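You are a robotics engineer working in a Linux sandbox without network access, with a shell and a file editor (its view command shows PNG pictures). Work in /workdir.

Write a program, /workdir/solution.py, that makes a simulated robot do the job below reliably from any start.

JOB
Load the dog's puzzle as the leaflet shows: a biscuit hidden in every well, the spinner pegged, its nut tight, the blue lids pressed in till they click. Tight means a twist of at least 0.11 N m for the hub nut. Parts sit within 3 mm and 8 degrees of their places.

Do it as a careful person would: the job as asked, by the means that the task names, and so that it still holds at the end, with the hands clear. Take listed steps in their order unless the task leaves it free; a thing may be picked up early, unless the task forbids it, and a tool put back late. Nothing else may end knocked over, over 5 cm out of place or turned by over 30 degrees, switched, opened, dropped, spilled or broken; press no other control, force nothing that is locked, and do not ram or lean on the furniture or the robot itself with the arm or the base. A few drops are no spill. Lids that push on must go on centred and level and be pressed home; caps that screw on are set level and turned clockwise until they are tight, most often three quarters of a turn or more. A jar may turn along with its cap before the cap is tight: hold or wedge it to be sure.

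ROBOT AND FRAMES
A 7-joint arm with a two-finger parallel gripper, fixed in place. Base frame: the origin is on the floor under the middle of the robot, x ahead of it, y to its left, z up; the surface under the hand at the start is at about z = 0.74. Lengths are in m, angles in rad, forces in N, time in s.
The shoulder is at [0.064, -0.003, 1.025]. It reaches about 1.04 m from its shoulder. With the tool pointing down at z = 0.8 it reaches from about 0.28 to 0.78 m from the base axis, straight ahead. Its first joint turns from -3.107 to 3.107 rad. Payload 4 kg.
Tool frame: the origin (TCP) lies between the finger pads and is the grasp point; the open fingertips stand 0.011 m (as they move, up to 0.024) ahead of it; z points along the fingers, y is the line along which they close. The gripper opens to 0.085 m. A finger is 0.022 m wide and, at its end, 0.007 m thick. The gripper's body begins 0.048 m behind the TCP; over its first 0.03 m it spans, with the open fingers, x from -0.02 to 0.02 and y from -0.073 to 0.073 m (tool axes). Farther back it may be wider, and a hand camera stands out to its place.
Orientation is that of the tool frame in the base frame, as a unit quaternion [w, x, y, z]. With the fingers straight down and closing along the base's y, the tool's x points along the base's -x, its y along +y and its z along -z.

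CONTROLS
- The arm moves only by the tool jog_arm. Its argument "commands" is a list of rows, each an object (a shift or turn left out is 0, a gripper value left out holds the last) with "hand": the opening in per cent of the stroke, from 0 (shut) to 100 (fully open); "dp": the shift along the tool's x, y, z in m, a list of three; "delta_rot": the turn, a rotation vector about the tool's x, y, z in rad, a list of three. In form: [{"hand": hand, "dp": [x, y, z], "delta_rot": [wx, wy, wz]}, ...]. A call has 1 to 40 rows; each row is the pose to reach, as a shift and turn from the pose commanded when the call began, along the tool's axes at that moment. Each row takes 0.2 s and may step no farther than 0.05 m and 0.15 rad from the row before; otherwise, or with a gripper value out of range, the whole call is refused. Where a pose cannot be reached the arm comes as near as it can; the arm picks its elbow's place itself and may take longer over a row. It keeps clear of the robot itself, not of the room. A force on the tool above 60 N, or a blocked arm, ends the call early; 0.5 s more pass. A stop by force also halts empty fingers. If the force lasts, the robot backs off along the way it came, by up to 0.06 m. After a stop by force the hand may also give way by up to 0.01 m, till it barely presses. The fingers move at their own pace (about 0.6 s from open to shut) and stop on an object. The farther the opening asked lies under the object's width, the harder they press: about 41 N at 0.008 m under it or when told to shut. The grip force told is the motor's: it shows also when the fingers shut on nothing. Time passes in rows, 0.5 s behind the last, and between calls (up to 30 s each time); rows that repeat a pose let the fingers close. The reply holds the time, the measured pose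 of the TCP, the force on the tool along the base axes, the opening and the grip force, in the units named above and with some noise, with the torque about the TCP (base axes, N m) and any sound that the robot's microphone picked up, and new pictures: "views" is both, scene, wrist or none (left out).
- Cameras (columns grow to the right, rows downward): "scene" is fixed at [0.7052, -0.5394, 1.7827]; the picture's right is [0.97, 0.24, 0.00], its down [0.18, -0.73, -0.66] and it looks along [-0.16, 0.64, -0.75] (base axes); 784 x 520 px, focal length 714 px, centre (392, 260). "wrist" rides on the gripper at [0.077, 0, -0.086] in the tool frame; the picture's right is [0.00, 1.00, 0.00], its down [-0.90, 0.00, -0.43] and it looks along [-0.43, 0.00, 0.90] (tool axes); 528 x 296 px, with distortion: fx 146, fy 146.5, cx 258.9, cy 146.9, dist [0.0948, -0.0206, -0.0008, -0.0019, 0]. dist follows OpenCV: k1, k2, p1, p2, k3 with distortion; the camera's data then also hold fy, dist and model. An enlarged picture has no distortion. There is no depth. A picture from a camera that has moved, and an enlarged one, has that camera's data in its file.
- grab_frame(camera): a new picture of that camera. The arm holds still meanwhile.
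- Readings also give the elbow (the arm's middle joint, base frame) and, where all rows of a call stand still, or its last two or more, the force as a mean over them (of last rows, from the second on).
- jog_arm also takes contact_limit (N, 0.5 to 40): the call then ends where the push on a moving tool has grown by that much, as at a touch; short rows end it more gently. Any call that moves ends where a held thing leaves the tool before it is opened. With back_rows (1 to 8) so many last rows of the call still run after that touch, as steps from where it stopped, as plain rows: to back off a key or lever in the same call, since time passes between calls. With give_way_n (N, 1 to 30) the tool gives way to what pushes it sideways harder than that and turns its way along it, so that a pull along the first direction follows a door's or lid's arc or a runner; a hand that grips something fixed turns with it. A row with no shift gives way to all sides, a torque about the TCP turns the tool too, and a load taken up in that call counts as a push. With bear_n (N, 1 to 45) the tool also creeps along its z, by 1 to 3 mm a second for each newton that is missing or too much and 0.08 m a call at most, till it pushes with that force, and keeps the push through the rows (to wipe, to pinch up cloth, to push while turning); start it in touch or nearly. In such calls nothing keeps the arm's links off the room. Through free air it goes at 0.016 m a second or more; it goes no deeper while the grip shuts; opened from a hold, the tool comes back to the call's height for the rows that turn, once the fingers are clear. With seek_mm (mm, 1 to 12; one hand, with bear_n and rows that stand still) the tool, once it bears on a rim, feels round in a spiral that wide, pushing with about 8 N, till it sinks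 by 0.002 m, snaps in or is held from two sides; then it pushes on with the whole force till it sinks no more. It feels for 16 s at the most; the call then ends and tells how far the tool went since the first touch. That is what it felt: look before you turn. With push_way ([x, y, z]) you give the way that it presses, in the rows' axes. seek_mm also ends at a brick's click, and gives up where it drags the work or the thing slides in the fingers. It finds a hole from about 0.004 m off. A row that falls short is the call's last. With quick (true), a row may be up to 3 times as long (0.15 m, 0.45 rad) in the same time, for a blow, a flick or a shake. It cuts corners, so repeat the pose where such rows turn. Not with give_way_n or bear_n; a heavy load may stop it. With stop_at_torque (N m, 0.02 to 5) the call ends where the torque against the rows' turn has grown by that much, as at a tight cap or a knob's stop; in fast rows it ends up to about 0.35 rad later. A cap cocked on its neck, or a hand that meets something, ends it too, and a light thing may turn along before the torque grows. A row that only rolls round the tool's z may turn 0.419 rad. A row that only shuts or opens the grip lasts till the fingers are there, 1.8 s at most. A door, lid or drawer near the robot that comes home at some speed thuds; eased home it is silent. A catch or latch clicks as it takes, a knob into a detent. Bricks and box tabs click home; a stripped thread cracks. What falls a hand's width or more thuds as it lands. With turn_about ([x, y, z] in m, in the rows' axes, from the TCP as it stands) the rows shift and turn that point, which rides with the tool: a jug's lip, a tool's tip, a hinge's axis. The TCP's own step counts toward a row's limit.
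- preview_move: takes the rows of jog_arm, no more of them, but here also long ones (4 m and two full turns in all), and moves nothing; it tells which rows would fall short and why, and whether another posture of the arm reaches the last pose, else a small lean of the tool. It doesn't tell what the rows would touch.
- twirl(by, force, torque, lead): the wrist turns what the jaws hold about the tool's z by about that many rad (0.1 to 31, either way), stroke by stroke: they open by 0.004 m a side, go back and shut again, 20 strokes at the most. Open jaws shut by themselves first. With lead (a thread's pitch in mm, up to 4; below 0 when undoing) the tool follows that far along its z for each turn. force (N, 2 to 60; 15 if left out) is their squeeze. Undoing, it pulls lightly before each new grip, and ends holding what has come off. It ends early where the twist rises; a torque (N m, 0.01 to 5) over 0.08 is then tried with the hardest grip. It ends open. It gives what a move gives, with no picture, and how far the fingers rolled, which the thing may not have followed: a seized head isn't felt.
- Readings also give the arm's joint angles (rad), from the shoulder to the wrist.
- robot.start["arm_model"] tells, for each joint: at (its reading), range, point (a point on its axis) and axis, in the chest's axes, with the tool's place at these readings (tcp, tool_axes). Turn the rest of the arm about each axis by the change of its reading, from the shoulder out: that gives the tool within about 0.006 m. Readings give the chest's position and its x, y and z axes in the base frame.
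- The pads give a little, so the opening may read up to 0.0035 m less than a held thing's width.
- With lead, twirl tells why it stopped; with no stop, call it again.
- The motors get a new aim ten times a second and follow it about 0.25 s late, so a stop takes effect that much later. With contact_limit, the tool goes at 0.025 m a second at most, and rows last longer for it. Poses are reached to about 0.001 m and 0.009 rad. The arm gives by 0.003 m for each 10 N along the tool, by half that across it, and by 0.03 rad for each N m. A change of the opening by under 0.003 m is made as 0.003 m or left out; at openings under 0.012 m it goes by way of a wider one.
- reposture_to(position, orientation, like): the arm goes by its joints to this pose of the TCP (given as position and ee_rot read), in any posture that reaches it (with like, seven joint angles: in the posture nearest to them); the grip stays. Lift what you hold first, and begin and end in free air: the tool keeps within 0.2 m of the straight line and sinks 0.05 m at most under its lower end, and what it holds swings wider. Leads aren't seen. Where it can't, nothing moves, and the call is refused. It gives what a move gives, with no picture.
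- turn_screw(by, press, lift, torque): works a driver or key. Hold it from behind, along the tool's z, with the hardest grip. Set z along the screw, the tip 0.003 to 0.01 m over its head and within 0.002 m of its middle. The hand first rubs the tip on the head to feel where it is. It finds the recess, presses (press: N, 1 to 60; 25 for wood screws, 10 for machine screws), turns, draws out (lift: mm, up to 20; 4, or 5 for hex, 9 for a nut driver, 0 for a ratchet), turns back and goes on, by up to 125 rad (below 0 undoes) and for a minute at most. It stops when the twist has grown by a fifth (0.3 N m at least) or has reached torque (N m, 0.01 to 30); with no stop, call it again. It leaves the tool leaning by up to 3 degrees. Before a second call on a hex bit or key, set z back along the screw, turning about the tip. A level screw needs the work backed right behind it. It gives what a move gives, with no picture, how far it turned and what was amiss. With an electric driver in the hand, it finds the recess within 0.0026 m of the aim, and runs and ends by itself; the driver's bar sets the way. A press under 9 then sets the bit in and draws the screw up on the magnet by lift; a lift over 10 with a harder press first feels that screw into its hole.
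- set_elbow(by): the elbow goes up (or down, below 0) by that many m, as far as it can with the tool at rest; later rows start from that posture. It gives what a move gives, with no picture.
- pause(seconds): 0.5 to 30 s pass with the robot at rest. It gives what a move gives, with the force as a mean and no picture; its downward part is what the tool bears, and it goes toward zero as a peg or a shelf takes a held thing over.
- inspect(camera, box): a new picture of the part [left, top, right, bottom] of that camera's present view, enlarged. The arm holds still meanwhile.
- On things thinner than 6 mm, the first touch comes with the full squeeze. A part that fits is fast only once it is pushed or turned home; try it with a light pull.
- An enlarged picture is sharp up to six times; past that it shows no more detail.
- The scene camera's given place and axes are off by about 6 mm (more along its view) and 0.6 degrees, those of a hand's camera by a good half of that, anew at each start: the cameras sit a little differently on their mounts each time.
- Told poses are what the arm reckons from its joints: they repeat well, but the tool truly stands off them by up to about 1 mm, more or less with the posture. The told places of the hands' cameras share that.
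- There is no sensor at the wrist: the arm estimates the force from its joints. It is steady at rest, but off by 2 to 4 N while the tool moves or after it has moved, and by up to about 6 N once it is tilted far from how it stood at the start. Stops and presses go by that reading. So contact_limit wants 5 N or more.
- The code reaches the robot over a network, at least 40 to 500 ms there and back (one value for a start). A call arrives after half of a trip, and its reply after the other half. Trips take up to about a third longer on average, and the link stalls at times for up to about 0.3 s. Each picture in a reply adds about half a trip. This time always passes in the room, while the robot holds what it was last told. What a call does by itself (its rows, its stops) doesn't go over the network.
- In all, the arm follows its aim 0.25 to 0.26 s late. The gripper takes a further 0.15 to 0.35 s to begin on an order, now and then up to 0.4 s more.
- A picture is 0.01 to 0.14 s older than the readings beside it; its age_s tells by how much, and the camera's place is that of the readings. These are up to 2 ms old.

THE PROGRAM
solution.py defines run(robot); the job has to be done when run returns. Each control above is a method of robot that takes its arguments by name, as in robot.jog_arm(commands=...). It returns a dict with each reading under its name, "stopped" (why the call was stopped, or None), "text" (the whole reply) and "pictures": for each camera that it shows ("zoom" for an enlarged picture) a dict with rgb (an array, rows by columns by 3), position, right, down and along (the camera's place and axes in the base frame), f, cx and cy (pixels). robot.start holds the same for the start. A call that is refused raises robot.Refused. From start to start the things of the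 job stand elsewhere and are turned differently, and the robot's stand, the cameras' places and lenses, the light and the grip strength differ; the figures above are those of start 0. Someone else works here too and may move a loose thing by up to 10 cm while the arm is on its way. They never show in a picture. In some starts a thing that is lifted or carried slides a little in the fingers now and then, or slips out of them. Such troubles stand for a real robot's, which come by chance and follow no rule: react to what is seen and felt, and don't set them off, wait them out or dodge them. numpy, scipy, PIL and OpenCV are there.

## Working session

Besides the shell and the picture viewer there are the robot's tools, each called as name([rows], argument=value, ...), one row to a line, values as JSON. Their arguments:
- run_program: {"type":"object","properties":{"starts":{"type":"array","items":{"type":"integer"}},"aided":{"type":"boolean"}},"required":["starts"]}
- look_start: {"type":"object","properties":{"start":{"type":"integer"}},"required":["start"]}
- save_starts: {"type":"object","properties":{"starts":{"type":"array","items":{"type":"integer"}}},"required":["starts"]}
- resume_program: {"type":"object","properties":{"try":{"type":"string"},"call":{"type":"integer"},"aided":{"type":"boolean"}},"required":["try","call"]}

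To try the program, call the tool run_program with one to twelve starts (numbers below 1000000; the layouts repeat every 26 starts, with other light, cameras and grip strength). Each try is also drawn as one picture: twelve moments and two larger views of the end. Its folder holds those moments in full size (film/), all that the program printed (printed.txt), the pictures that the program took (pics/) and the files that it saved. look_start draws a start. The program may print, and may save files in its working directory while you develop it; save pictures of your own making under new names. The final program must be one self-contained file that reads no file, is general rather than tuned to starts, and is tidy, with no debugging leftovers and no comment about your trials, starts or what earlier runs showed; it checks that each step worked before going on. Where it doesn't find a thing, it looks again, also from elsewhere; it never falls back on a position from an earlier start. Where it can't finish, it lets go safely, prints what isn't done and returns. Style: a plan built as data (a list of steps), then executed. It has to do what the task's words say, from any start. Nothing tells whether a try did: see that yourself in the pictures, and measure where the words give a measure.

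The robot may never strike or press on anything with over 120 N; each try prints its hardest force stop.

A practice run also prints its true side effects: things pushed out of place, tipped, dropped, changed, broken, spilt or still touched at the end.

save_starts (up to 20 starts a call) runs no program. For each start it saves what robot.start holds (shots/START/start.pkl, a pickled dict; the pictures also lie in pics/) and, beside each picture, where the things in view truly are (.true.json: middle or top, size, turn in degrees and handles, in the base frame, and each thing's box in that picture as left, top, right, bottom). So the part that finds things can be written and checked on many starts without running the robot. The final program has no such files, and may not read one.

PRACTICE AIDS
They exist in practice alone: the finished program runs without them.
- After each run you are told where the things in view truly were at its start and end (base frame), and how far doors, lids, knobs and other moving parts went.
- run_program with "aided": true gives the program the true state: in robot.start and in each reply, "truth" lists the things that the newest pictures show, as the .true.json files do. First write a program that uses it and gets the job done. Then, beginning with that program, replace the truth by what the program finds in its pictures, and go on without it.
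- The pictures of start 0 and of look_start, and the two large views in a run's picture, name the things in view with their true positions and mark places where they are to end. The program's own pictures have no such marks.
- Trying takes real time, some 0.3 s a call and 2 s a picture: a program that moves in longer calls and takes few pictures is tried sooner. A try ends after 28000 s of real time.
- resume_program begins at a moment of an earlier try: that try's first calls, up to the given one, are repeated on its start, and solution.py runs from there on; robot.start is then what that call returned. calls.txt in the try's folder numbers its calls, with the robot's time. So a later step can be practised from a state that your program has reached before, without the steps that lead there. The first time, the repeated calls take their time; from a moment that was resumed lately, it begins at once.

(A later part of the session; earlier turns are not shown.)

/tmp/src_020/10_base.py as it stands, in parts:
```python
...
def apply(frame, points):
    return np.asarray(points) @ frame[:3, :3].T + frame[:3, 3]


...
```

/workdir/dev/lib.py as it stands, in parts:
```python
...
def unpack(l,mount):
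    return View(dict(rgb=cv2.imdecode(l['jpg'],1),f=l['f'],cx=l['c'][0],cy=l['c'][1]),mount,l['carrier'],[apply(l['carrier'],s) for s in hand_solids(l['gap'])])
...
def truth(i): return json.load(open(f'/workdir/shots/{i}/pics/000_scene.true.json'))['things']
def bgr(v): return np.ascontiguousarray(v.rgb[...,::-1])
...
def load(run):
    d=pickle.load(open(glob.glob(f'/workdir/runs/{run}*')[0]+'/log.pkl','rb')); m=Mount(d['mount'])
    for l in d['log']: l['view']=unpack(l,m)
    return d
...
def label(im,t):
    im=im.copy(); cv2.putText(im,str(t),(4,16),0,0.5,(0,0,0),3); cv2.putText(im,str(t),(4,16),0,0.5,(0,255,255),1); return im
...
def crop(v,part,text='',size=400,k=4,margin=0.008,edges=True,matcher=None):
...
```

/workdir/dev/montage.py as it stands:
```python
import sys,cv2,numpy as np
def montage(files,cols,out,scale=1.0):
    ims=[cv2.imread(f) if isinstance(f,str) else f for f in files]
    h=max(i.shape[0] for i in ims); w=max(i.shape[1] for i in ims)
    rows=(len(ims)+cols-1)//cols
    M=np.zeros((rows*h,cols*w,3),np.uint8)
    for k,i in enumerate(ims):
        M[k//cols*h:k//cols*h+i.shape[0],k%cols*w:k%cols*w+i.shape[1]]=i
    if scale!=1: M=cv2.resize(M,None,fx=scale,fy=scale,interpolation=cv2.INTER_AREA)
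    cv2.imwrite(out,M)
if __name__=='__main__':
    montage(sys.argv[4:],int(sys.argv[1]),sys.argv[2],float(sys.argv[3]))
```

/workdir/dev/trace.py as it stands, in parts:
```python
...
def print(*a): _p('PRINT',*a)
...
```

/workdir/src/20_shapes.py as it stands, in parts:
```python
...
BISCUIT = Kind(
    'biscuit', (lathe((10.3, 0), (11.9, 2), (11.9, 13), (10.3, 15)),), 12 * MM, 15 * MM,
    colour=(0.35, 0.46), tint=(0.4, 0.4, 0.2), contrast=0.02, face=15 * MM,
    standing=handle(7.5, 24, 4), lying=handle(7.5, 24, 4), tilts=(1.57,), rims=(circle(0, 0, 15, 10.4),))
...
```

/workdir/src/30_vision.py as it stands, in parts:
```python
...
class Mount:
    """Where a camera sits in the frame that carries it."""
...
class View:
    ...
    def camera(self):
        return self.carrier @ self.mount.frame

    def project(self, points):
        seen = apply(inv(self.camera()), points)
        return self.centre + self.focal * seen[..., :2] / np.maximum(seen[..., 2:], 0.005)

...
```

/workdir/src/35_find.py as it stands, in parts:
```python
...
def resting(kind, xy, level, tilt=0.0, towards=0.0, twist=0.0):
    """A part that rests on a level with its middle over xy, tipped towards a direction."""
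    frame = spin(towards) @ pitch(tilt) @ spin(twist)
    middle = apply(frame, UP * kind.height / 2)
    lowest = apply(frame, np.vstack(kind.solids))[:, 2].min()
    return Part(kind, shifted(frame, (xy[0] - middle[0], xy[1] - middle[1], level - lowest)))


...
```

```bash
cd /workdir && cat dev/trace.py dev/drops.py dev/lib.py dev/tr.sh dev/ed.py; ls runs; ls runs/021* | head -30
```

```text
import pickle as _pk, time as _t, sys as _sys, traceback as _tb
np.set_printoptions(precision=3,suppress=True,linewidth=200)
_LOG=[]; _J=[None]; _D=[0]; _T=[0.0]; _OUT=[]
def _p(*a): _OUT.append('  '*_D[0]+' '.join(str(x) for x in a))
def _mm(f): return f'{(f[:3,3]*1000).round(1)} {np.degrees(turn_of(f)).round(1)}'
def _show(x):
    if isinstance(x,Part): return f'<{x.kind.name} {_mm(x.pose)} {x.share:.2f}>'
    if isinstance(x,Seat): return f'{x.kind.name}@{x.spot}'
    if isinstance(x,Kind): return x.name
    if isinstance(x,np.ndarray) and x.shape==(4,4): return _mm(x)
    if isinstance(x,list): return f'[{len(x)}]'
    if callable(x): return ''
    if isinstance(x,float): return f'{x:.4f}'
    return str(x)
def _wrap(name,quiet_in=False):
    f=getattr(Job,name)
    def g(self,*a,**k):
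        _J[0]=self; old=list(self.room.loose) if self.room else []
        if not quiet_in: _p(f'{name}',*[_show(x) for x in a],f't={_T[0]:.0f} call={_N[0]}')
        _D[0]+=1; n0=_N[0]
        try: r=f(self,*a,**k)
        finally: _D[0]-=1
        if name=='adopt': _p('adopt',_show(a[1]),_true(a[1]))
        elif name=='fit_board': _p('fit_board',None if r is None else _mm(inv(a[0])@r))
        elif name in('survey','search_near'):
            for q in self.room.loose:
                if q not in old: _p('   ',_show(q),_true(q) if name!='survey' or self.surveys>1 else '')
        elif name=='measure_room':
            _p('    slabs',[(_mm(s.foot),round(s.half_length,2),round(np.degrees(s.slope))) for s in self.room.slabs],'jars',np.array(self.room.jars))
        elif name=='fit_camera': _p('board',_mm(self.room.board),'mount',_mm(inv(CAMERA_MOUNT)@self.arm.mount.frame))
        elif name=='pick' and self.held: _p('held',_mm(self.held.pose@pose(turn=(np.pi,0,0))),'gap',self.arm.gap,'lean',round(np.pi-tilt_of(self.arm.tool),2))
        elif name=='peck': _p('peck',a[1].round(2),_rel(),'F',self.arm.force)
        elif name=='measure_held': _p('measure_held ->',r,_mm(self.held.pose@pose(turn=(np.pi,0,0))),round(self.held.share,2),_true(self.held.moved(self.arm.tool)))
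        elif name=='see_seated': _p('see_seated ->',_show(r),_true(r.moved(self.room.board)) if r else '')
        elif name=='lower': _p('lower',r,'off',_mm(inv(a[0])@self.arm.tool),'part',_rel())
        elif r is not None and name!='hover_over': _p(name,'->',_show(r))
        return r
    setattr(Job,name,g)
def _rel():
    j=_J[0]
    return _mm(inv(j.room.board)@j.arm.tool@j.held.pose) if j and j.held else ''
_TR=[None]
_NM={'dog biscuit':'biscuit','spinner lid':'spinner','lock peg':'peg','square slider':'slider','hub nut':'nut','pop lid':'blue lid'}
def _true(part):
    if not _TR[0]: return ''
    ts=_TR[0]['things'] if isinstance(_TR[0],dict) else _TR[0]
    c=[t for t in ts if _NM.get(t['name'])==part.kind.name and 'centre' in t]
    if not c: return 'true: none'
    t=min(c,key=lambda t:norm(np.array(t['centre'])-part.middle()))
    return f"true-est {((np.array(t['centre'])-part.middle())*1000).round(1)} tilt {t.get('tilt')}"
_QUIET=('peck','push_down','adopt','fit_board','lower','measure_held','see_seated','choose','feel_in','found_in')
_SKIP=('least_share','travel_over','doubts','ease','release','rule_out','hold_in','travel','rise','covers','look_at_board','check_hold','held_place','follow_board','bring','confirm','let_go','hover_over','balls','go_over','note_loose','lose','examine','settle','close_on','found_in','push_down')
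for _n in [n for n,v in vars(Job).items() if callable(v) and not n.startswith('_') and n not in _SKIP]: _wrap(_n,_n in _QUIET)
_N=[0]
class _Spy:
    def __init__(s,r): s.r=r; s.start=r.start; s.Refused=r.Refused
    def __getattr__(s,name):
        f=getattr(s.r,name)
        def g(**k):
            _N[0]+=1
            try: r=f(**k)
            except s.Refused as e: _p('REFUSED',name,e); raise
            _T[0]=r.get('time_s',_T[0])
            if r.get('truth'): _TR[0]=r['truth']
            extra=[l for l in r['text'].split('\n') if l and not l.startswith(('time_s','position','ee_rot','force','mean force','torque','finger_gap','gripper_force','joint','elbow','chest'))]
            if name not in ('inspect','grab_frame') and (extra or 'bear_n' in k):
                j=_J[0]
                if j: c=j.arm.clicks; j.arm.note(r); j.arm.clicks=c
                _p('!',_N[0],name,{a:b for a,b in k.items() if a not in('commands','position','orientation','like','push_way')},'F',r['force'],'gap',r['finger_gap'],_rel(),'[S]' if r.get('stopped') else '',' | '.join(extra).replace("the force on the tool changed by as much as was asked; the commanded pose now lies on the row's line, as far along as the tool got",'touch')[:400])
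            return r
        return g
_look=Arm.look
def _look2(self,*a,**k):
    v=_look(self,*a,**k); fr=_sys._getframe(1); tag=fr.f_code.co_name
    if tag=='look_at_board': tag=_sys._getframe(2).f_code.co_name; tag={'measure_room':'calibrate'}.get(tag,tag)
    tag={'survey':'tile','measure_room':'wide'}.get(tag,tag)
    j=_J[0]; v.number=len(_LOG)
    _LOG.append(dict(tag=tag,jpg=cv2.imencode('.png',v.rgb)[1],f=v.focal,c=v.centre,carrier=v.carrier,gap=self.gap,board=j.room.board,call=_N[0],
        held=(j.held.kind.name,j.held.pose) if j.held else None,seated=[(p.kind.name,p.pose) for p in j.room.seated.values()],truth=_TR[0],loose=[(p.kind.name,p.pose) for p in j.room.loose]))
    _p(f'#{v.number} {tag}') if tag not in('tile','wide','calibrate','fit_board') else None
    return v
Arm.look=_look2
_fp=fit_pose
def fit_pose(*a,**k):
    r=_fp(*a,**k); c=_sys._getframe(1).f_code.co_name
    if c in('fit_board',): _p(f'#{len(_LOG)-1} shares',r[1])
    return r
_fs=find_slide
def find_slide(held,view):
    r=_fs(held,view); _p('slide',_mm(inv(held.pose)@r.pose),round(r.share,2)); return r
_ad=Job.adopt
def _ad2(self,part,found,views):
    try: return _ad(self,part,found,views)
    except Trouble: _p('rejected',_show(found),'colour',has_colour(found,views[-1:]),_true(found)); raise
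Job.adopt=_ad2
_fm=fit_mount
def fit_mount(*a):
    r=_fm(*a); _p('mount shares',r[1]); return r
_ls=Job.lose
def _ls2(self,part,why): _p('lose',_show(part),why); return _ls(self,part,why)
Job.lose=_ls2
_print=print
def print(*a): _p('PRINT',*a)
_run=run
def run(robot):
    t0=_t.time()
    try: _run(_Spy(robot))
    except Exception: _p('CRASH',_tb.format_exc())
    j=_J[0]
    _pk.dump(dict(log=_LOG,mount=j.arm.mount.frame,board=j.room.board if j.room else None),open('log.pkl','wb'))
    open('trace.txt','w').write('\n'.join(_OUT)+f'\nreal {_t.time()-t0:.0f}\n')
    _print('\n'.join(l.strip()[:150] for l in _OUT if 'PRINT' in l or 'CRASH' in l)[-200:])
# practice only: lets one part of each kind fall, to try the recovery
_DROP={'biscuit':[1,4],'peg':[0],'nut':[0],'slider':[0],'blue lid':[1],'spinner':[0]}
_SEEN={}; _RNG=[None]
_hv=Job.set_in
def _hv2(self,seat):
    if _RNG[0] is None: _RNG[0]=np.random.default_rng(int(abs(self.room.board[0,3]*1e6)))
    rng=_RNG[0]; seats=_SEEN.setdefault(seat.kind.name,[]); arm,room=self.arm,self.room
    if seat not in seats:
        seats.append(seat)
        if len(seats)-1 in _DROP[seat.kind.name] and (seat.kind is not SPINNER or rng.random()<0.4):
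            over=rng.random()<0.5
            if over:
                goal=room.board@seat.pose(seat.let_go); tool=shifted(best_seating(room,self.held,goal)[1],room.rise(goal))
                to=tool[:3,3]+(arm.aim[:3,3]-tool[:3,3])/norm(arm.aim[:3,3]-tool[:3,3])*rng.uniform(0,0.07)
                tool=shifted(tool,to-tool[:3,3])
            else:
                tool=shifted(arm.aim,UP*0.03)
                if seat.kind is not SPINNER:
                    tools=[tool_pose(tool[:3,3],y,0.9) for y in YAWS]; c=room.costs(tools,0.05,0*UP)
                    if c.min()<np.inf: tool=tools[c.argmin()]
            with suppress(Trouble):
                self.travel(tool)
                _p('PRINT HOOK drops the',seat.kind.name,'over the board' if over else 'over the table')
                w=self.held.handle.width; arm.open_to(0.05); arm.open_to(w-0.008)
            self.check_hold()
    return _hv(self,seat)
Job.set_in=_hv2
import pickle,json,time,glob,sys,os
exec(''.join(open(p).read() for p in sorted(glob.glob('/workdir/src/*.py'))))
sys.path.insert(0,'/workdir/dev')
from montage import montage
np.set_printoptions(precision=4,suppress=True,linewidth=220)
SURVEYS={int(p.split('start')[-1]):p for p in sorted(glob.glob('/workdir/runs/009_*')+glob.glob('/workdir/runs/010_*'))}
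def unpack(l,mount):
    return View(dict(rgb=cv2.imdecode(l['jpg'],1),f=l['f'],cx=l['c'][0],cy=l['c'][1]),mount,l['carrier'],[apply(l['carrier'],s) for s in hand_solids(l['gap'])])
def survey(i):
    d=pickle.load(open(SURVEYS[i]+'/log.pkl','rb')); m=Mount(d['mount'])
    V={}
    for l in d['log']: V.setdefault(l['tag'],[]).append(unpack(l,m))
    return d['board'],V
def truth(i): return json.load(open(f'/workdir/shots/{i}/pics/000_scene.true.json'))['things']
def bgr(v): return np.ascontiguousarray(v.rgb[...,::-1])
NAMES={'dog biscuit':BISCUIT,'spinner lid':SPINNER,'lock peg':PEG,'square slider':SLIDER,'hub nut':NUT,'pop lid':LID}
def true_parts(i):
    out=[]
    for line_ in open(SURVEYS[i]+'/printed.txt'): pass
    return [(NAMES[t['name']],t) for t in truth(i) if t['name'] in NAMES]
def load(run):
    d=pickle.load(open(glob.glob(f'/workdir/runs/{run}*')[0]+'/log.pkl','rb')); m=Mount(d['mount'])
    for l in d['log']: l['view']=unpack(l,m)
    return d
def draw(v,frame,solids,rims=None,k=2,im=None):
    im=cv2.resize(bgr(v),None,fx=k,fy=k,interpolation=cv2.INTER_CUBIC) if im is None else im
    px=outline_samples(v,frame,solids)[1] if solids else np.zeros((0,2))
    if rims is not None and len(rims): px=np.vstack([px,rim_samples(v,frame,np.vstack(rims))[1]])
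    for u in px.clip(-1e4,1e4): cv2.circle(im,tuple(int(round(x*16)) for x in (u+0.5)*k-0.5),14,(255,0,255),-1,cv2.LINE_AA,4)
    return im
def label(im,t):
    im=im.copy(); cv2.putText(im,str(t),(4,16),0,0.5,(0,0,0),3); cv2.putText(im,str(t),(4,16),0,0.5,(0,255,255),1); return im
KIND={k.name:k for k in KINDS}
def show(d,idx,cols=3,scale=1.0,marks=True,k=1):
    ims=[]
    for i in idx:
        l=d['log'][i]; v=l['view']; im=cv2.resize(bgr(v),None,fx=k,fy=k,interpolation=cv2.INTER_CUBIC)
        if marks and l.get('held'):
            kk=KIND[l['held'][0]]; im=draw(v,v.carrier@l['held'][1],kk.solids,kk.rims,k,im)
        ims.append(label(im,f"{i} {l['tag']}"))
    montage(ims,cols,'/workdir/tmp/m.png',scale)
def crop(v,part,text='',size=400,k=4,margin=0.008,edges=True,matcher=None):
    kind=part.kind; frame=part.pose
    im=draw(v,frame,kind.solids,kind.rims,k)
    if edges:
        e=(matcher or part_matcher)(v,kind)(frame,1*MM); px=v.project(apply(frame,e.points))-e.misses(frame)[:,None]*e.across
        for u in px: cv2.circle(im,tuple(int(round(x*16)) for x in (u+0.5)*k-0.5),16,(0,255,0),-1,cv2.LINE_AA,4)
    c=(v.project(part.middle())*k); h=int(v.scale(part.middle())*(max(kind.radius,kind.height/2)+margin)*k)
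    im=cv2.getRectSubPix(im,(2*h,2*h),(float(c[0]),float(c[1])))
    return label(cv2.resize(im,(size,size),interpolation=cv2.INTER_AREA),text)
#!/bin/bash
# short trace of a run
grep -v -E '^ *#[0-9]+ |adopt|choose|^ *pick |measure_held -> True|lower True|fit_board \[|^ *set_in|^ *slide |feel_in -> True|^    <|bear_n.: 10' /workdir/runs/$1*/trace.txt | cut -c1-${2:-200}
def sub(path, old, new, n=1):
    path='/workdir/src/'+{'B':'10_base.py','S':'20_shapes.py','V':'30_vision.py','F':'35_find.py','O':'36_room.py','A':'40_arm.py','P':'45_plan.py','J':'50_job.py','R':'60_run.py'}.get(path,path)
    s=open(path).read()
    assert s.count(old)>=1, (path, old)
    assert n==0 or s.count(old)==n, (path, old, s.count(old))
    open(path,'w').write(s.replace(old,new))
002_start1
004_start0
005_start0
006_start0
007_start1
007_start15
007_start18
008_start15
009_start0
009_start19
010_start10
010_start11
010_start21
010_start23
010_start25
010_start4
010_start5
010_start7
010_start8
011_start15
012_start15
013_start15
014_start15
015_start15
016_start0
016_start10
016_start3
016_start5
017_start5
018_start5
019_start5
020_start26
020_start27
020_start29
020_start31
020_start33
020_start35
020_start38
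020_start51
021_start11
021_start13
021_start2
021_start4
021_start6
021_start7
021_start8
021_start9
runs/021_start11:
calls.txt
film
film.png
log.pkl
pics
printed.txt
solution.py
trace.txt

runs/021_start13:
calls.txt
film
film.png
log.pkl
pics
printed.txt
solution.py
trace.txt

runs/021_start2:
calls.txt
film
film.png
log.pkl
pics
printed.txt
solution.py
trace.txt
```

```bash
cd /workdir && grep -n -E "PRINT|rejected|lose|search_near|^ +<" runs/021_start7/trace.txt | cut -c1-220 | head -70
```

```text
12:    <spinner [ 705.  -216.4  739.9] [0.  0.  1.4] 0.83> 
13:    <slider [ 457.3 -147.2  739.9] [  0.    0.  -19.4] 0.82> 
14:    <slider [480.7  11.8 740.1] [ 0.   0.  53.2] 0.63> 
15:    <blue lid [ 801.4 -102.9  740.3] [ 0. -0.  0.] 0.92> 
16:    <blue lid [505.5 229.9 740.9] [-0. -0. -0.] 0.85> 
17:    <blue lid [454.9 128.3 740.8] [-0. -0.  0.] 0.69> 
18:    <peg [499.  -94.1 739.5] [0. 0. 0.] 0.71> 
19:    <nut [523.3 135.6 740.6] [-0.  0. 14.] 0.91> 
20:    <biscuit [426.7 347.9 741.2] [ 0.  0. -0.] 0.76> 
21:    <biscuit [743.2 317.  740.7] [ 0. -0. -0.] 0.76> 
22:    <biscuit [734.9 387.4 741.2] [-0.  0. -0.] 0.75> 
23:    <biscuit [543.1 440.7 740.5] [ 0. -0. -0.] 0.75> 
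24:    <biscuit [423.8 404.3 740. ] [0. 0. 0.] 0.62> 
25:    <biscuit [438.1 235.3 739.7] [-0. -0.  0.] 0.57> 
57:  PRINT HOOK drops the biscuit over the table
59:  lose <biscuit [742.4 335.3 864.4] [ 36.9 -13.4  40. ] 0.79> has slipped out of the fingers
60:PRINT put a biscuit into spinner well 2: the biscuit has slipped out of the fingers
67:    search_near <biscuit [742.4 335.3 864.4] [ 36.9 -13.4  40. ] 0.79> t=194 call=99
68:      #36 search_near
69:      #37 search_near
72:        <biscuit [660.6 207.6 795.8] [ 106.8   34.1 -107.2] 0.95> true-est [-12.5  -4.3 -31.9] tilt 0
73:        <biscuit [611.1 304.1 740.8] [-0.  0. -0.] 0.82> true-est [0.9 0.9 4.7] tilt 0
74:        <biscuit [816.7 450.3 740.2] [0. 0. 0.] 0.43> true-est [-96.7  30.7  -0.7] tilt 180
78:    rejected <biscuit [654.2 205.3 788.3] [ 20.1 -28.5  -0.1] 0.27> colour True true-est [ -8.7  -3.9 -30.4] tilt 0
79:PRINT put a biscuit into spinner well 2: the biscuit is not where it was seen
86:    search_near <biscuit [660.6 207.6 795.8] [ 106.8   34.1 -107.2] 0.95> t=240 call=115
87:      #42 search_near
88:      #43 search_near
91:        <biscuit [646.1 204.6 784.8] [-0.  0. -0.] 0.86> true-est [ -4.1  -5.6 -28.3] tilt 0
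95:    rejected <biscuit [645.8 203.3 776.2] [ 0. -0.  0.] 0.35> colour True true-est [ -3.8  -4.3 -19.7] tilt 0
96:PRINT put a biscuit into spinner well 2: the biscuit is not where it was seen
174:  PRINT HOOK drops the peg over the table
176:  lose <peg [513.  -55.8 877.5] [ 27.8 -48.3  74.2] 0.94> has slipped out of the fingers
177:PRINT peg the spinner: the peg has slipped out of the fingers
189:    search_near <peg [513.  -55.8 877.5] [ 27.8 -48.3  74.2] 0.94> t=481 call=239
190:      #74 search_near
191:      #75 search_near
195:PRINT peg the spinner: no peg is to be seen
208:        <peg [ 512.6 -292.7  742.4] [ 1.7 11.6 -2.5] 0.56> true-est [  4.1 -13.6 -13.5] tilt 82
213:    rejected <peg [ 521.3 -308.4  749.3] [-84.8  53.4  89.7] 0.32> colour False true-est [  9.  -17.9  -0.5] tilt 82
214:PRINT peg the spinner: the peg is not where it was seen
226:    search_near <peg [ 512.6 -292.7  742.4] [ 1.7 11.6 -2.5] 0.56> t=603 call=306
227:      #111 search_near
228:      #112 search_near
234:        <peg [ 511.8 -287.9  748.3] [ 47.1  76.2 -50.7] 0.91> true-est [-0.4  0.1  0.1] tilt 82
285:  PRINT HOOK drops the nut over the table
287:  lose <nut [530.3 114.2 868.3] [-29.3 -47.3 -70.7] 0.79> has slipped out of the fingers
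288:PRINT screw the nut on tight: the nut has slipped out of the fingers
295:    search_near <nut [530.3 114.2 868.3] [-29.3 -47.3 -70.7] 0.79> t=814 call=397
296:      #133 search_near
297:      #134 search_near
300:        <nut [557.3  50.3 757.4] [-15.8 179.3   0. ] 0.91> true-est [-0.3 -0.3 -0.9] tilt 180
301:        <nut [619.8  69.6 782.6] [-17.  179.2  -0. ] 0.68> true-est [-62.8 -19.6 -26.1] tilt 180
305:    rejected <nut [620.8  69.9 765.8] [-0.  -0.  47.7] 0.26> colour True true-est [-63.8 -19.9 -26.3] tilt 180
306:PRINT screw the nut on tight: the nut is not where it was seen
313:    search_near <nut [619.8  69.6 782.6] [-17.  179.2  -0. ] 0.68> t=861 call=414
314:      #139 search_near
315:      #140 search_near
318:        <nut [631.9  22.  766.1] [-0.  -0.  -3.1] 0.82> true-est [-74.9  28.  -26.6] tilt 180
319:        <nut [637.3 -21.2 765.9] [-0.   0.  -9.1] 0.80> true-est [-80.3  71.2 -26.4] tilt 180
320:        <nut [711.5  -4.2 782.8] [-28.3 177.8  -0. ] 0.64> true-est [-154.5   54.2  -26.3] tilt 180
325:    rejected <nut [636.8 -24.7 780.3] [-38.  175.9  -0. ] 0.37> colour False true-est [-79.8  74.7 -23.8] tilt 180
326:PRINT screw the nut on tight: the nut is not where it was seen
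333:    search_near <nut [637.3 -21.2 765.9] [-0.   0.  -9.1] 0.80> t=906 call=433
334:      #146 search_near
335:      #147 search_near
338:        <nut [629.7  67.5 768.6] [  7.6 -31.4  11.2] 0.87> true-est [-68.4 -16.  -27.8] tilt 180
342:    rejected <nut [632.   21.9 782. ] [  27.5 -177.9    0. ] 0.28> colour False true-est [-75.   28.1 -25.5] tilt 180
343:PRINT screw the nut on tight: the nut is not where it was seen
350:    search_near <nut [631.9  22.  766.1] [-0.  -0.  -3.1] 0.82> t=938 call=449
```

```bash
cd /workdir && sed -n 655,760p runs/021_start8/trace.txt | cut -c1-200
```

```text
    lower False off [  1.    1.5 -14. ] [-0.1  0.5  0. ] part [ 19.6 -39.8  13.1] [  0.1  -0.6 120. ]
  set_in -> False
  set_in biscuit@(18, -40) t=1828 call=809
      #238 measure_held
      slide [-0.  0. -0.] [ 0.  0. -0.] 0.9
    measure_held -> True [ 5.4  0.3 32.7] [  1.3  -3.  -41.5] 0.9 true-est [-0.   0.3  0.2] tilt 0
      #239 shares [0.903]
    fit_board [-0.1  0.   0. ] [ 0. -0. -0.]
    lower True off [  3.2   0.7 -10.7] [-0.2  0.9  0.1] part [ 19.4 -37.1   9.9] [  0.2  -1.1 119.8]
  set_in -> False
PRINT put a biscuit into lid well 1: the biscuit does not go in
recover t=1839 call=816
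  set_down t=1839 call=816
      #240 measure_held
      slide [-1.5  1.1  1.5] [ 4.9  5.6 -0. ] 0.88
    measure_held -> False [ 3.7  0.4 31.1] [  4.  -10.2 -41.3] 0.88 true-est [-0.2  1.1  0.6] tilt 10
      ! 820 jog_arm {'contact_limit': 14} F [0.1, -1.4, 1.5] gap 0.0177 [-204.6  106.8   12.5] [ 0.1  2.5 82.1] [S] stopped in row 11: the held thing left the tool; the commanded pose is now the measu
    lower False off [  7.4  -0.3 -46.3] [-0.1 -0.2 -0. ] part [-204.6  106.8   12.5] [ 0.1  2.5 82.1]
    lose <biscuit [375.2 576.9 786.5] [ 0.9  2.2 41.5] 0.88> has slipped out of the fingers
place biscuit@(18, -40) t=1849 call=820
      #241 shares [0.945]
    fit_board [-0.1  0.1 -0. ] [-0. -0. -0.]
    #242 see_seated
  see_seated -> None 
    search_near <biscuit [375.2 576.9 786.5] [ 0.9  2.2 41.5] 0.88> t=1854 call=824
      #243 search_near
      #244 search_near
        #245 shares [0.87]
      fit_board [0.3 0.  0. ] [ 0.  -0.  -0.1]
        <biscuit [347.1 592.2 738. ] [-0.  0.  0.] 0.69> true-est [-1.1 -0.2  1.5] tilt 0
  choose -> <biscuit [347.1 592.2 738. ] [-0.  0.  0.] 0.69>
  pick <biscuit [347.1 592.2 738. ] [-0.  0.  0.] 0.69> [448.3 320.7 775. ] [ -0.   -0.  -40.7] t=1869 call=832
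    #246 examine
    #247 examine
    adopt <biscuit [346.8 592.1 740.6] [-0. -0.  0.] 0.88> true-est [-0.8 -0.1 -1.1] tilt 0
    #248 pick
    adopt <biscuit [346.6 592.  740.4] [-0. -0. -0.] 0.84> true-est [-0.6 -0.  -0.9] tilt 0
    lower True off [ 0.4  0.3 -1.3] [ 0.1 -0.2 -0. ] part 
    #249 pick
  held [-0.7  0.3 29.3] [-0.1  0.  70. ] gap 0.0241 lean 0.0
  set_in biscuit@(18, -40) t=1908 call=848
      #250 measure_held
      slide [-0.  -0.1 -0.2] [-0.  0.  0.] 0.89
    measure_held -> True [-0.8  0.3 29.3] [-0.1  0.  70. ] 0.88 true-est [-0.5  0.9  0.2] tilt 0
      #251 shares [0.872]
    fit_board [-0.4 -0.1 -0. ] [ 0.  -0.   0.1]
      ! 853 jog_arm {'contact_limit': 14} F [-2.1, -2.1, 0.6] gap 0.0241 [ 19.7 -39.5  12.8] [ 0.2 -0.2 10. ] [S] stopped in row 13: touch
    lower False off [  0.7   1.5 -13.8] [-0.1  0.2 -0. ] part [ 19.7 -39.5  12.8] [ 0.2 -0.2 10. ]
  set_in -> False
  set_in biscuit@(18, -40) t=1918 call=854
      #252 measure_held
      slide [-0.2 -0.6 -0.1] [-2.5  0.9  0. ] 0.86
    measure_held -> False [-1.4  0.3 29.4] [-1.7 -2.3 70. ] 0.86 true-est [-0.3  0.7  0.3] tilt 2
      #253 measure_held
      slide [0.1 0.2 0.3] [ 0.2 -0.1 -0. ] 0.92
    measure_held -> True [-1.3  0.3 29.3] [-1.7 -2.3 70. ] 0.93 true-est [ 0.2  0.7 -0.8] tilt 0
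      #254 shares [0.889]
    fit_board [ 0.2 -0.3  0. ] [ 0. -0. -0.]
      ! 862 jog_arm {'contact_limit': 14} F [-1.1, -0.4, 3.0] gap 0.0235 [ 19.4 -38.4  12. ] [ 0.3 -0.2 10.1] [S] stopped in row 14: touch
    lower False off [  2.2   1.  -12.9] [-0.1  0.3 -0.1] part [ 19.4 -38.4  12. ] [ 0.3 -0.2 10.1]
  set_in -> False
PRINT put a biscuit into lid well 1: the biscuit does not go in
recover t=1930 call=863
  set_down t=1930 call=863
      #255 measure_held
      slide [-0.1 -0.4  0.3] [-2.7  1.   0. ] 0.97
    measure_held -> False [-1.7  0.3 29. ] [-3.5 -4.8 70. ] 0.97 true-est [-0.   0.3  0.1] tilt 3
    lower True off [ 0.3  0.8 -0.8] [ 0.  -0.1  0.1] part [-205.2  107.5  -33.3] [  2.7   2.3 120.5]
place biscuit@(18, -40) t=1951 call=870
      #256 shares [0.945]
    fit_board [-0.2  0.1 -0. ] [-0. -0.  0.]
    #257 see_seated
  see_seated -> None 
  choose -> <biscuit [375.4 577.5 740.2] [0. 0. 0.] 1.00>
  pick <biscuit [375.4 577.5 740.2] [0. 0. 0.] 1.00> [448.1 320.5 775. ] [ -0.   -0.  -40.7] t=1959 call=874
    #258 examine
    #259 examine
    adopt <biscuit [375.7 576.1 740.4] [-0. -0. -0.] 0.88> true-est [-0.7 -0.1 -0.9] tilt 0
    #260 pick
    adopt <biscuit [375.5 576.1 740.4] [-0. -0. -0.] 0.85> true-est [-0.5 -0.1 -0.9] tilt 0
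    lower True off [ 0.4 -0.2 -0.1] [-0.2 -0.1 -0.1] part 
    #261 pick
  held [-0.4 -0.1 27.7] [ 0.3 -0.1 60.1] gap 0.0235 lean 0.0
  set_in biscuit@(18, -40) t=1993 call=890
      #262 measure_held
      slide [ 0.3 -0.2  0. ] [-0.1  0.  -0. ] 0.89
    measure_held -> True [-0.4  0.3 27.7] [ 0.3 -0.1 60.1] 0.89 true-est [ 0.2  0.8 -0.1] tilt 0
      #263 shares [0.878]
    fit_board [0.2 0.2 0. ] [ 0. -0.  0.]
    lower True off [  2.    0.9 -10. ] [-0.1  0.8 -0.2] part [ 19.3 -37.8   9. ] [ 0.7 -0.4 20.2]
  set_in -> False
  set_in biscuit@(18, -40) t=2007 call=897
      #264 measure_held
      slide [-0.3 -0.5  2.6] [-3.8  2.2 -0. ] 0.92
    measure_held -> False [-1.   0.3 25.1] [-2.  -4.  60.1] 0.92 true-est [-0.1  0.7 -0.1] tilt 5
PRINT put a biscuit into lid well 1: the biscuit can not be set in as it is held
recover t=2009 call=900
  set_down t=2009 call=900
      #265 measure_held
      slide [-0.  -0.1 -0.1] [-0.2  0.1 -0. ] 0.94
    measure_held -> True [-1.   0.3 25.1] [-2.  -4.  60.1] 0.94 true-est [-0.   0.8 -0. ] tilt 5
    lower True off [-0.1 -0.6 -0.9] [-0.  -0.1  0. ] part [-122.4 -158.9  -33. ] [ -2.4   3.8 -49.5]
place biscuit@(18, -40) t=2030 call=907
      #266 shares [0.945]
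    fit_board [-0.1 -0.   0. ] [-0. -0. -0.]
    #267 see_seated
```

```bash
cd /workdir && grep -n -E "PRINT|rejected|lose|^ +<" runs/021_start7/trace.txt | cut -c1-200 | sed -n 48,140p
```

```text
343:PRINT screw the nut on tight: the nut is not where it was seen
355:        <nut [638.5 -24.8 766. ] [ 0.  -0.  52.5] 0.80> true-est [-81.5  74.8 -26.5] tilt 180
359:    rejected <nut [639.3 -26.1 765.9] [ 0.  -0.  -0.8] 0.19> colour False true-est [-82.3  76.1 -26.4] tilt 180
360:PRINT screw the nut on tight: the nut is not where it was seen
371:    rejected <nut [624.3  67.  781.4] [-80.2 161.1  -0. ] 0.38> colour False true-est [-67.3 -17.  -24.9] tilt 180
372:PRINT screw the nut on tight: the nut is not where it was seen
382:    rejected <nut [712.8  -6.5 765.8] [0.  0.  3.2] 0.22> colour True true-est [-155.8   56.5  -26.3] tilt 180
383:PRINT screw the nut on tight: the nut is not where it was seen
416:        <nut [ 493.9 -104.7  754.4] [-46.5  81.   47. ] 0.84> true-est [-0.1  0.3  0.6] tilt 90
421:    rejected <nut [ 492.8 -104.9  753.6] [-46.9  82.5  46.7] 0.55> colour True true-est [0.9 0.5 1.6] tilt 90
422:PRINT screw the nut on tight: the nut is not where it was seen
435:        <nut [ 493.8 -104.7  754.9] [-47.6  82.1  46.9] 0.83> true-est [0.  0.3 0.3] tilt 90
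543:  PRINT HOOK drops the slider over the table
545:  lose <slider [ 445.9 -175.8  872.2] [ -49.3  -33.9 -100.7] 0.80> has slipped out of the fingers
546:PRINT cover track well 1 with a slider: the slider has slipped out of the fingers
558:        <slider [ 455.9 -162.6  739.9] [  0.    0.  -15.6] 0.96> true-est [0.1 0.6 0.6] tilt 0
602:  PRINT HOOK drops the biscuit over the table
604:  lose <biscuit [540.5 465.2 876.1] [ 35.5 -97.6 127.3] 0.80> has slipped out of the fingers
605:PRINT put a biscuit into lid well 1: the biscuit has slipped out of the fingers
617:        <biscuit [544.5 437.1 737.2] [0. 0. 0.] 0.78> true-est [ 0.5 -0.1  2.3] tilt 180
671:    rejected <biscuit [816.8 450.5 740.2] [-0. -0. -0.] 0.11> colour True true-est [-96.8  30.5  -0.7] tilt 180
672:PRINT put a biscuit into lid well 3: the biscuit is not where it was seen
680:PRINT put a biscuit into lid well 3: no biscuit is to be seen
688:PRINT put a biscuit into lid well 3: no biscuit is to be seen
696:        <biscuit [625.9  15.8 779.5] [ 22.   18.  -12.8] 0.84> true-est [ -0.8  11.2 -30.1] tilt 0
697:        <biscuit [619.4  68.1 780.3] [-15.4 -22.9  -0. ] 0.75> true-est [  3.5  -0.  -30.9] tilt 180
698:        <biscuit [268.2 -18.7 752.3] [-82.2  59.8  82.3] 0.60> true-est [361.1  35.5   3.7] tilt 0
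703:    rejected <biscuit [613.7  75.1 790.2] [-109.8   29.6  110.9] 0.38> colour True true-est [ 12.8  -8.9 -34.2] tilt 180
704:PRINT put a biscuit into lid well 3: the biscuit is not where it was seen
716:        <biscuit [683.6 172.8 777.4] [ 29.5 -12.9   8.9] 0.79> true-est [-30.3 -39.  -19.7] tilt 0
721:    rejected <biscuit [628.8  15.7 762.6] [-0. -0. -0.] 0.28> colour True true-est [ -1.8   8.3 -14.1] tilt 0
722:PRINT put a biscuit into lid well 3: the biscuit is not where it was seen
734:        <biscuit [619.2  70.9 769.5] [ 4.4 13.4 10.2] 0.82> true-est [ -1.   -0.5 -20.7] tilt 180
739:    rejected <biscuit [622.8  68.5 761.8] [-0. -0. -0.] 0.44> colour True true-est [ -2.8   1.5 -13.3] tilt 180
740:PRINT put a biscuit into lid well 3: the biscuit is not where it was seen
751:    rejected <biscuit [681.4 172.1 779.9] [26.7 10.  -3. ] 0.65> colour True true-est [-30.6 -38.8 -22.5] tilt 0
752:PRINT put a biscuit into lid well 3: the biscuit is not where it was seen
764:        <biscuit [623.9  72.2 786. ] [-11.4  89.3  11.4] 1.00> true-est [-11.2  -4.1 -30.1] tilt 180
765:        <biscuit [714.9  -2.  786.1] [-65.8  71.1  66.2] 1.00> true-est [ -2.5  -9.5 -30.1] tilt 0
766:        <biscuit [643.3  35.6 785.7] [ 105.8   35.1 -106.6] 0.97> true-est [-10.2  -7.1 -29.8] tilt 0
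771:    rejected <biscuit [628.3  20.4 779.5] [-10.2 -13.4   6.1] 0.51> colour True true-est [  0.5   2.4 -30.7] tilt 0
772:PRINT put a biscuit into lid well 3: the biscuit is not where it was seen
784:        <biscuit [632.7  19.1 775.9] [0. 0. 0.] 0.93> true-est [ -5.7   4.9 -27.4] tilt 0
789:    rejected <biscuit [712.8  -0.8 777.1] [-0.  0.  0.] 0.41> colour True true-est [  0.2  -3.2 -28.6] tilt 0
790:PRINT put a biscuit into lid well 3: the biscuit is not where it was seen
802:        <biscuit [716.9  -8.3 776.3] [ 0.  0. -0.] 0.88> true-est [ -3.9   4.3 -27.8] tilt 0
807:    rejected <biscuit [628.8  70.9 774.2] [-0.  0.  0.] 0.29> colour True true-est [ -8.8  -0.9 -25.7] tilt 180
808:PRINT put a biscuit into lid well 3: the biscuit is not where it was seen
819:    rejected <biscuit [634.8  21.1 772.4] [ 0. -0. -0.] 0.40> colour True true-est [ -7.8   2.9 -23.9] tilt 0
820:PRINT put a biscuit into lid well 3: the biscuit is not where it was seen
830:    rejected <biscuit [264.5 -10.9 741.6] [ 0.  0. -0.] 0.21> colour True true-est [362.5  34.9   6.9] tilt 0
831:PRINT put a biscuit into lid well 3: the biscuit is not where it was seen
843:        <biscuit [246.1 107.4 740.2] [0. 0. 0.] 0.48> true-est [373.9 -37.4   8.3] tilt 180
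847:    rejected <biscuit [244.4 104.7 738.2] [-0. -0.  0.] 0.35> colour False true-est [375.6 -34.7  10.3] tilt 180
848:PRINT put a biscuit into lid well 3: the biscuit is not where it was seen
859:    rejected <biscuit [712.8  -7.4 765.6] [-0. -0. -0.] 0.49> colour True true-est [  0.2   3.4 -17.1] tilt 0
860:PRINT put a biscuit into lid well 3: the biscuit is not where it was seen
868:PRINT put a biscuit into lid well 3: no biscuit is to be seen
876:        <biscuit [300.4 226.8 746.5] [-50.2   1.9   4.4] 0.60> true-est [341.6 -33.6  12.7] tilt 0
880:    rejected <biscuit [313.2 238.5 752.4] [ 124.5    4.2 -126.1] 0.31> colour True true-est [336.3 -39.   11.5] tilt 0
881:PRINT put a biscuit into lid well 3: the biscuit is not where it was seen
885:PRINT Not done: put a biscuit into lid well 3; press blue lid 1 in; press blue lid 2 in; press blue lid 3 in; check again: peg the spinner; check again: cover track well 1 with a slider; check aga
```

```bash
cd /workdir/dev && cat > t_a.py <<'EOF'
exec(open('lib.py').read())
for t in truth(7): print(t['name'],t.get('centre'),t.get('tilt'),t.get('size'))
d=pickle.load(open('/workdir/runs/021_start7/log.pkl','rb')); m=Mount(d['mount'])
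P=np.array([0.72,0.481,0.7478])
ims=[]
for i,l in enumerate(d['log']):
    if l['tag'] in('tile','search_near','wide'):
        v=unpack(l,m); u=v.project(P)
        if 0<u[0]<v.rgb.shape[1] and 0<u[1]<v.rgb.shape[0] and apply(inv(v.camera()),P)[2]>0:
            ims.append(crop(v,resting(BISCUIT,P[:2],0.7403),f'{i} {l["tag"]}',300,4,0.04,edges=False))
print(len(ims))
montage(ims[:20],5,'/workdir/tmp/m.png',1)
EOF
python t_a.py
```

```text
dog puzzle board [0.657, 0.093, 0.774] 0 [0.28, 0.156, 0.068]
dog biscuit [0.423, 0.405, 0.747] 0 [0.024, 0.024, 0.015]
dog biscuit [0.426, 0.349, 0.747] 0 [0.024, 0.024, 0.015]
dog biscuit [0.612, 0.305, 0.753] 0 [0.024, 0.024, 0.015]
dog biscuit [0.735, 0.388, 0.747] 0 [0.024, 0.024, 0.015]
dog biscuit [0.743, 0.318, 0.747] 0 [0.024, 0.024, 0.015]
dog biscuit [0.543, 0.442, 0.747] 0 [0.024, 0.024, 0.015]
dog biscuit [0.438, 0.235, 0.747] 0 [0.024, 0.024, 0.015]
spinner lid [0.705, -0.216, 0.752] 0 [0.112, 0.112, 0.025]
lock peg [0.499, -0.094, 0.761] 0 [0.021, 0.021, 0.043]
square slider [0.481, 0.011, 0.755] 0 [0.04, 0.04, 0.031]
square slider [0.457, -0.147, 0.755] 0 [0.04, 0.04, 0.031]
hub nut [0.523, 0.136, 0.748] 0 [0.03, 0.03, 0.017]
pop lid [0.505, 0.23, 0.755] 0 [0.038, 0.038, 0.031]
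pop lid [0.455, 0.128, 0.755] 0 [0.038, 0.038, 0.031]
pop lid [0.801, -0.103, 0.755] 0 [0.038, 0.038, 0.031]
24
```

View /workdir/tmp/m.png

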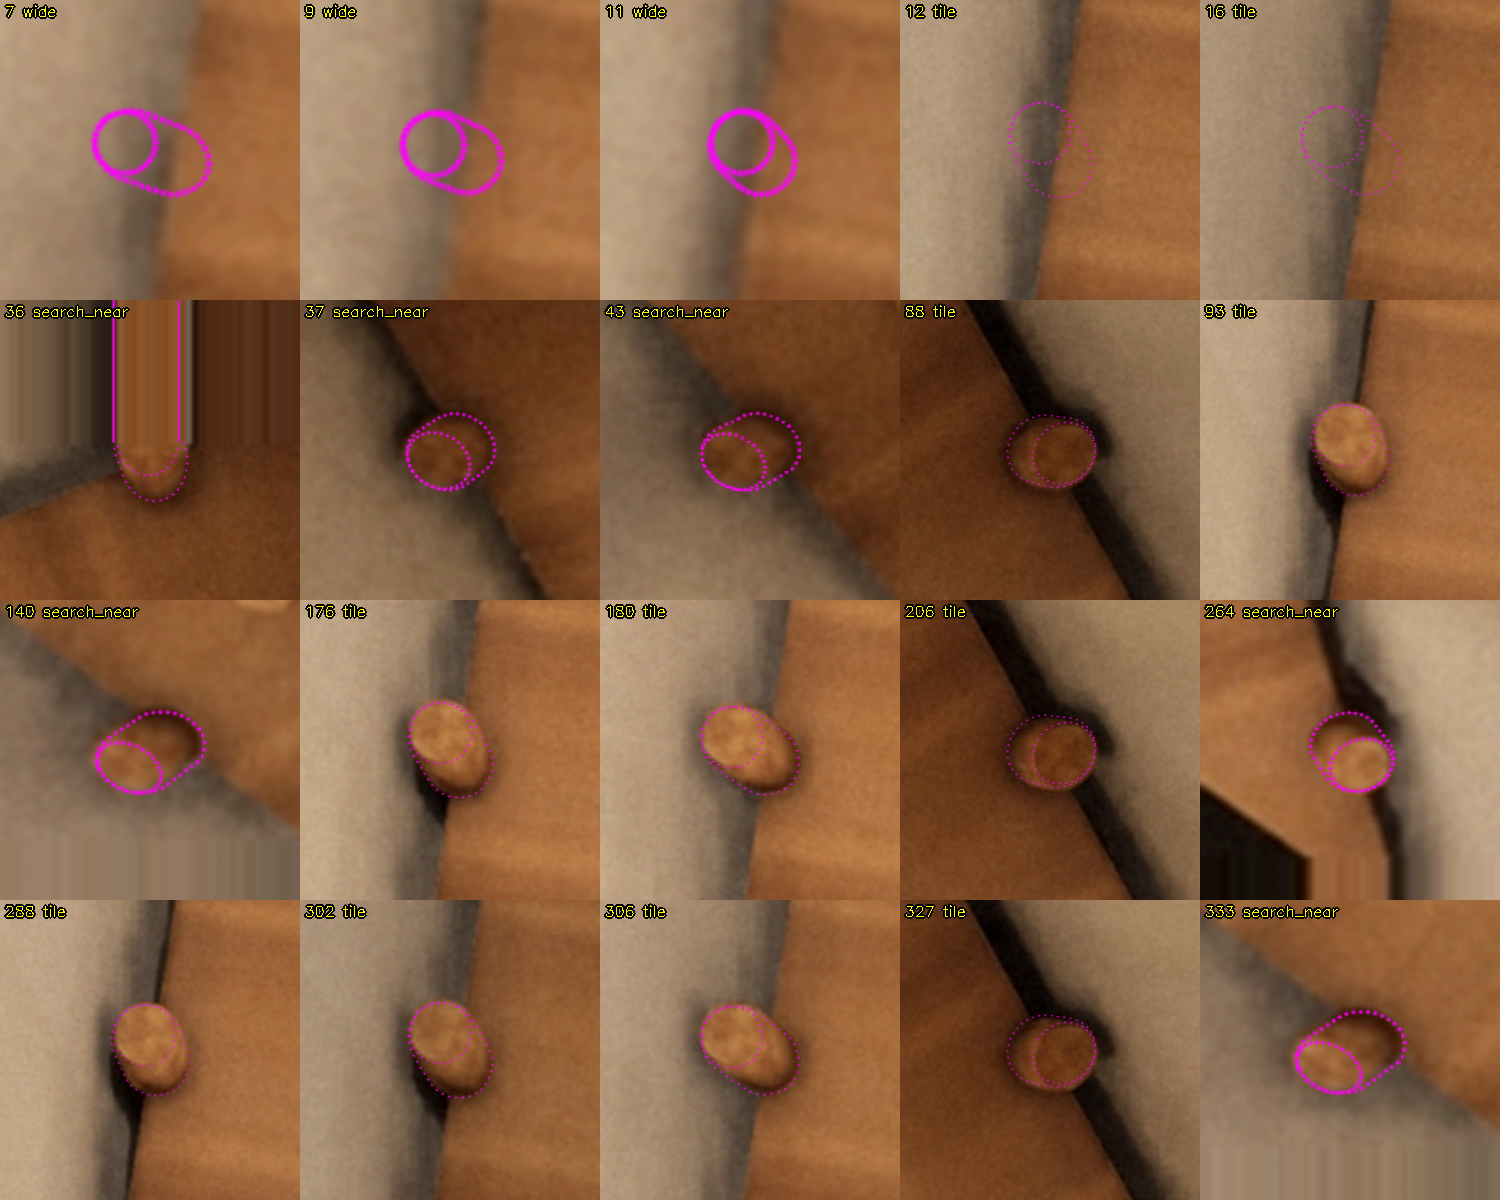

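```bash
cd /workdir/dev && cat > t_a.py <<'EOF'
exec(open('lib.py').read())
ims=[]
for run,idx in (('021_start6',(107,108)),('021_start7',(139,140))):
    d=pickle.load(open(f'/workdir/runs/{run}/log.pkl','rb')); m=Mount(d['mount'])
    for i in idx:
        v=unpack(d['log'][i],m); ims.append(label(cv2.resize(bgr(v),None,fx=1.0,fy=1.0),f'{run} {i} {v.rgb.shape} f={v.focal:.0f}'))
montage(ims,2,'/workdir/tmp/m.png',1.2)
EOF
python t_a.py; grep -n -E "PRINT|rejected|lose|^ +<" ../runs/021_start6/trace.txt | cut -c1-180 | sed -n 16,60p
```

```text
59:  PRINT HOOK drops the biscuit over the board
60:  lose <biscuit [533.7 439.4 824.8] [ -0.2   0.3 160.3] 0.93> has slipped out of the fingers
61:PRINT put a biscuit into spinner well 2: the biscuit has slipped out of the fingers
73:        <biscuit [507.  454.5 780.1] [-17.2  17.1 -12.7] 0.91> true-est [ -0.4  -3.4 -23. ] tilt 0
74:        <biscuit [496.8 510.3 739. ] [-0.  0. -0.] 0.45> true-est [ 1.2 -0.3  0.5] tilt 180
79:    rejected <biscuit [489.7 443.2 779.4] [-0.  0. -0.] 0.25> colour True true-est [ 19.3   9.8 -22.9] tilt 0
80:PRINT put a biscuit into spinner well 2: the biscuit is not where it was seen
122:  PRINT HOOK drops the spinner over the table
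124:  lose <spinner [816.3 190.2 856.8] [   0.1   -0.1 -167.1] 0.96> has slipped out of the fingers
125:PRINT put the spinner on its stud: the spinner has slipped out of the fingers
137:        <spinner [815.2 191.8 738.5] [  -0.     0.  -164.4] 0.92> true-est [-0.2 -0.8  1. ] tilt 0
180:  PRINT HOOK drops the peg over the table
182:  lose <peg [523.  156.3 877.6] [-18.9 -52.6 -73.7] 0.90> has slipped out of the fingers
183:PRINT peg the spinner: the peg has slipped out of the fingers
200:        <peg [399.7 261.4 747.9] [-16.5  84.5  17.8] 0.90> true-est [ 0.4 -0.5  0.5] tilt 82
201:        <peg [434.5 276.8 741.1] [8.9 9.4 0.8] 0.56> true-est [-18.   -4.5 -12. ] tilt 82
206:    rejected <peg [462.5 287.  750.4] [ 110.7   23.4 -117.2] 0.33> colour True true-est [-22.8  -9.4  -1.6] tilt 82
207:PRINT peg the spinner: the peg is not where it was seen
274:  PRINT HOOK drops the nut over the board
275:  lose <nut [546.3 397.  824.7] [ 0.2  0.1 50.3] 0.85> has slipped out of the fingers
276:PRINT screw the nut on tight: the nut has slipped out of the fingers
288:        <nut [612.8 323.2 775.2] [25.4 27.3  0.8] 0.63> true-est [-69.6  77.3  11. ] tilt 0
293:    rejected <nut [619.5 308.6 790.3] [  38.3 -175.9    0. ] 0.43> colour False true-est [-72.5  88.4  11.2] tilt 0
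294:PRINT screw the nut on tight: the nut is not where it was seen
306:        <nut [653.2 282.8 782.2] [  32.1 -177.1    0. ] 0.75> true-est [-106.2  114.2   19.3] tilt 0
310:    rejected <nut [654.4 281.6 765.3] [ 0.  0. 43.] 0.24> colour True true-est [-107.4  115.4   19.2] tilt 0
311:PRINT screw the nut on tight: the nut is not where it was seen
324:PRINT screw the nut on tight: no nut is to be seen
332:        <nut [ 845.3 -113.5  741.9] [ 18.8  17.5 -76.6] 0.59> true-est [-298.5  513.9   43.3] tilt 0
336:    rejected <nut [ 845.3 -114.   739.7] [ 0.   0.  -7.4] 0.22> colour True true-est [-298.3  511.    44.8] tilt 0
337:PRINT screw the nut on tight: the nut is not where it was seen
353:PRINT screw the nut on tight: no nut is to be seen
361:        <nut [576.2 339.3 782.4] [  51.3 -172.5    0. ] 0.65> true-est [-29.2  57.7  19.1] tilt 0
366:    rejected <nut [581.3 333.  770.8] [ -26.6  -45.  -144.8] 0.40> colour False true-est [-35.8  59.   15.5] tilt 0
367:PRINT screw the nut on tight: the nut is not where it was seen
380:PRINT screw the nut on tight: no nut is to be seen
388:PRINT screw the nut on tight: no nut is to be seen
396:        <nut [576.  339.5 782.4] [  49.3 -173.1    0. ] 0.65> true-est [-29.   57.5  19.1] tilt 0
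401:    rejected <nut [587.5 335.6 766.5] [-10.2 -26.5 -15.2] 0.41> colour False true-est [-37.   59.4  19. ] tilt 0
402:PRINT screw the nut on tight: the nut is not where it was seen
414:        <nut [614.5 312.6 768.5] [-10.3  27.    2.9] 0.62> true-est [-71.3  82.9  17. ] tilt 0
419:    rejected <nut [620.5 312.9 765. ] [ 0.  -0.  36.7] 0.24> colour False true-est [-73.5  84.1  19.5] tilt 0
420:PRINT screw the nut on tight: the nut is not where it was seen
432:        <nut [650.9 282.7 768.3] [ -22.4   21.4 -106. ] 0.75> true-est [-107.7  114.8   17.1] tilt 0
437:    rejected <nut [661.2 277.4 767.3] [ -9.9 -26.5  -3.7] 0.40> colour False true-est [-110.4  118.    18.2] tilt 0
```

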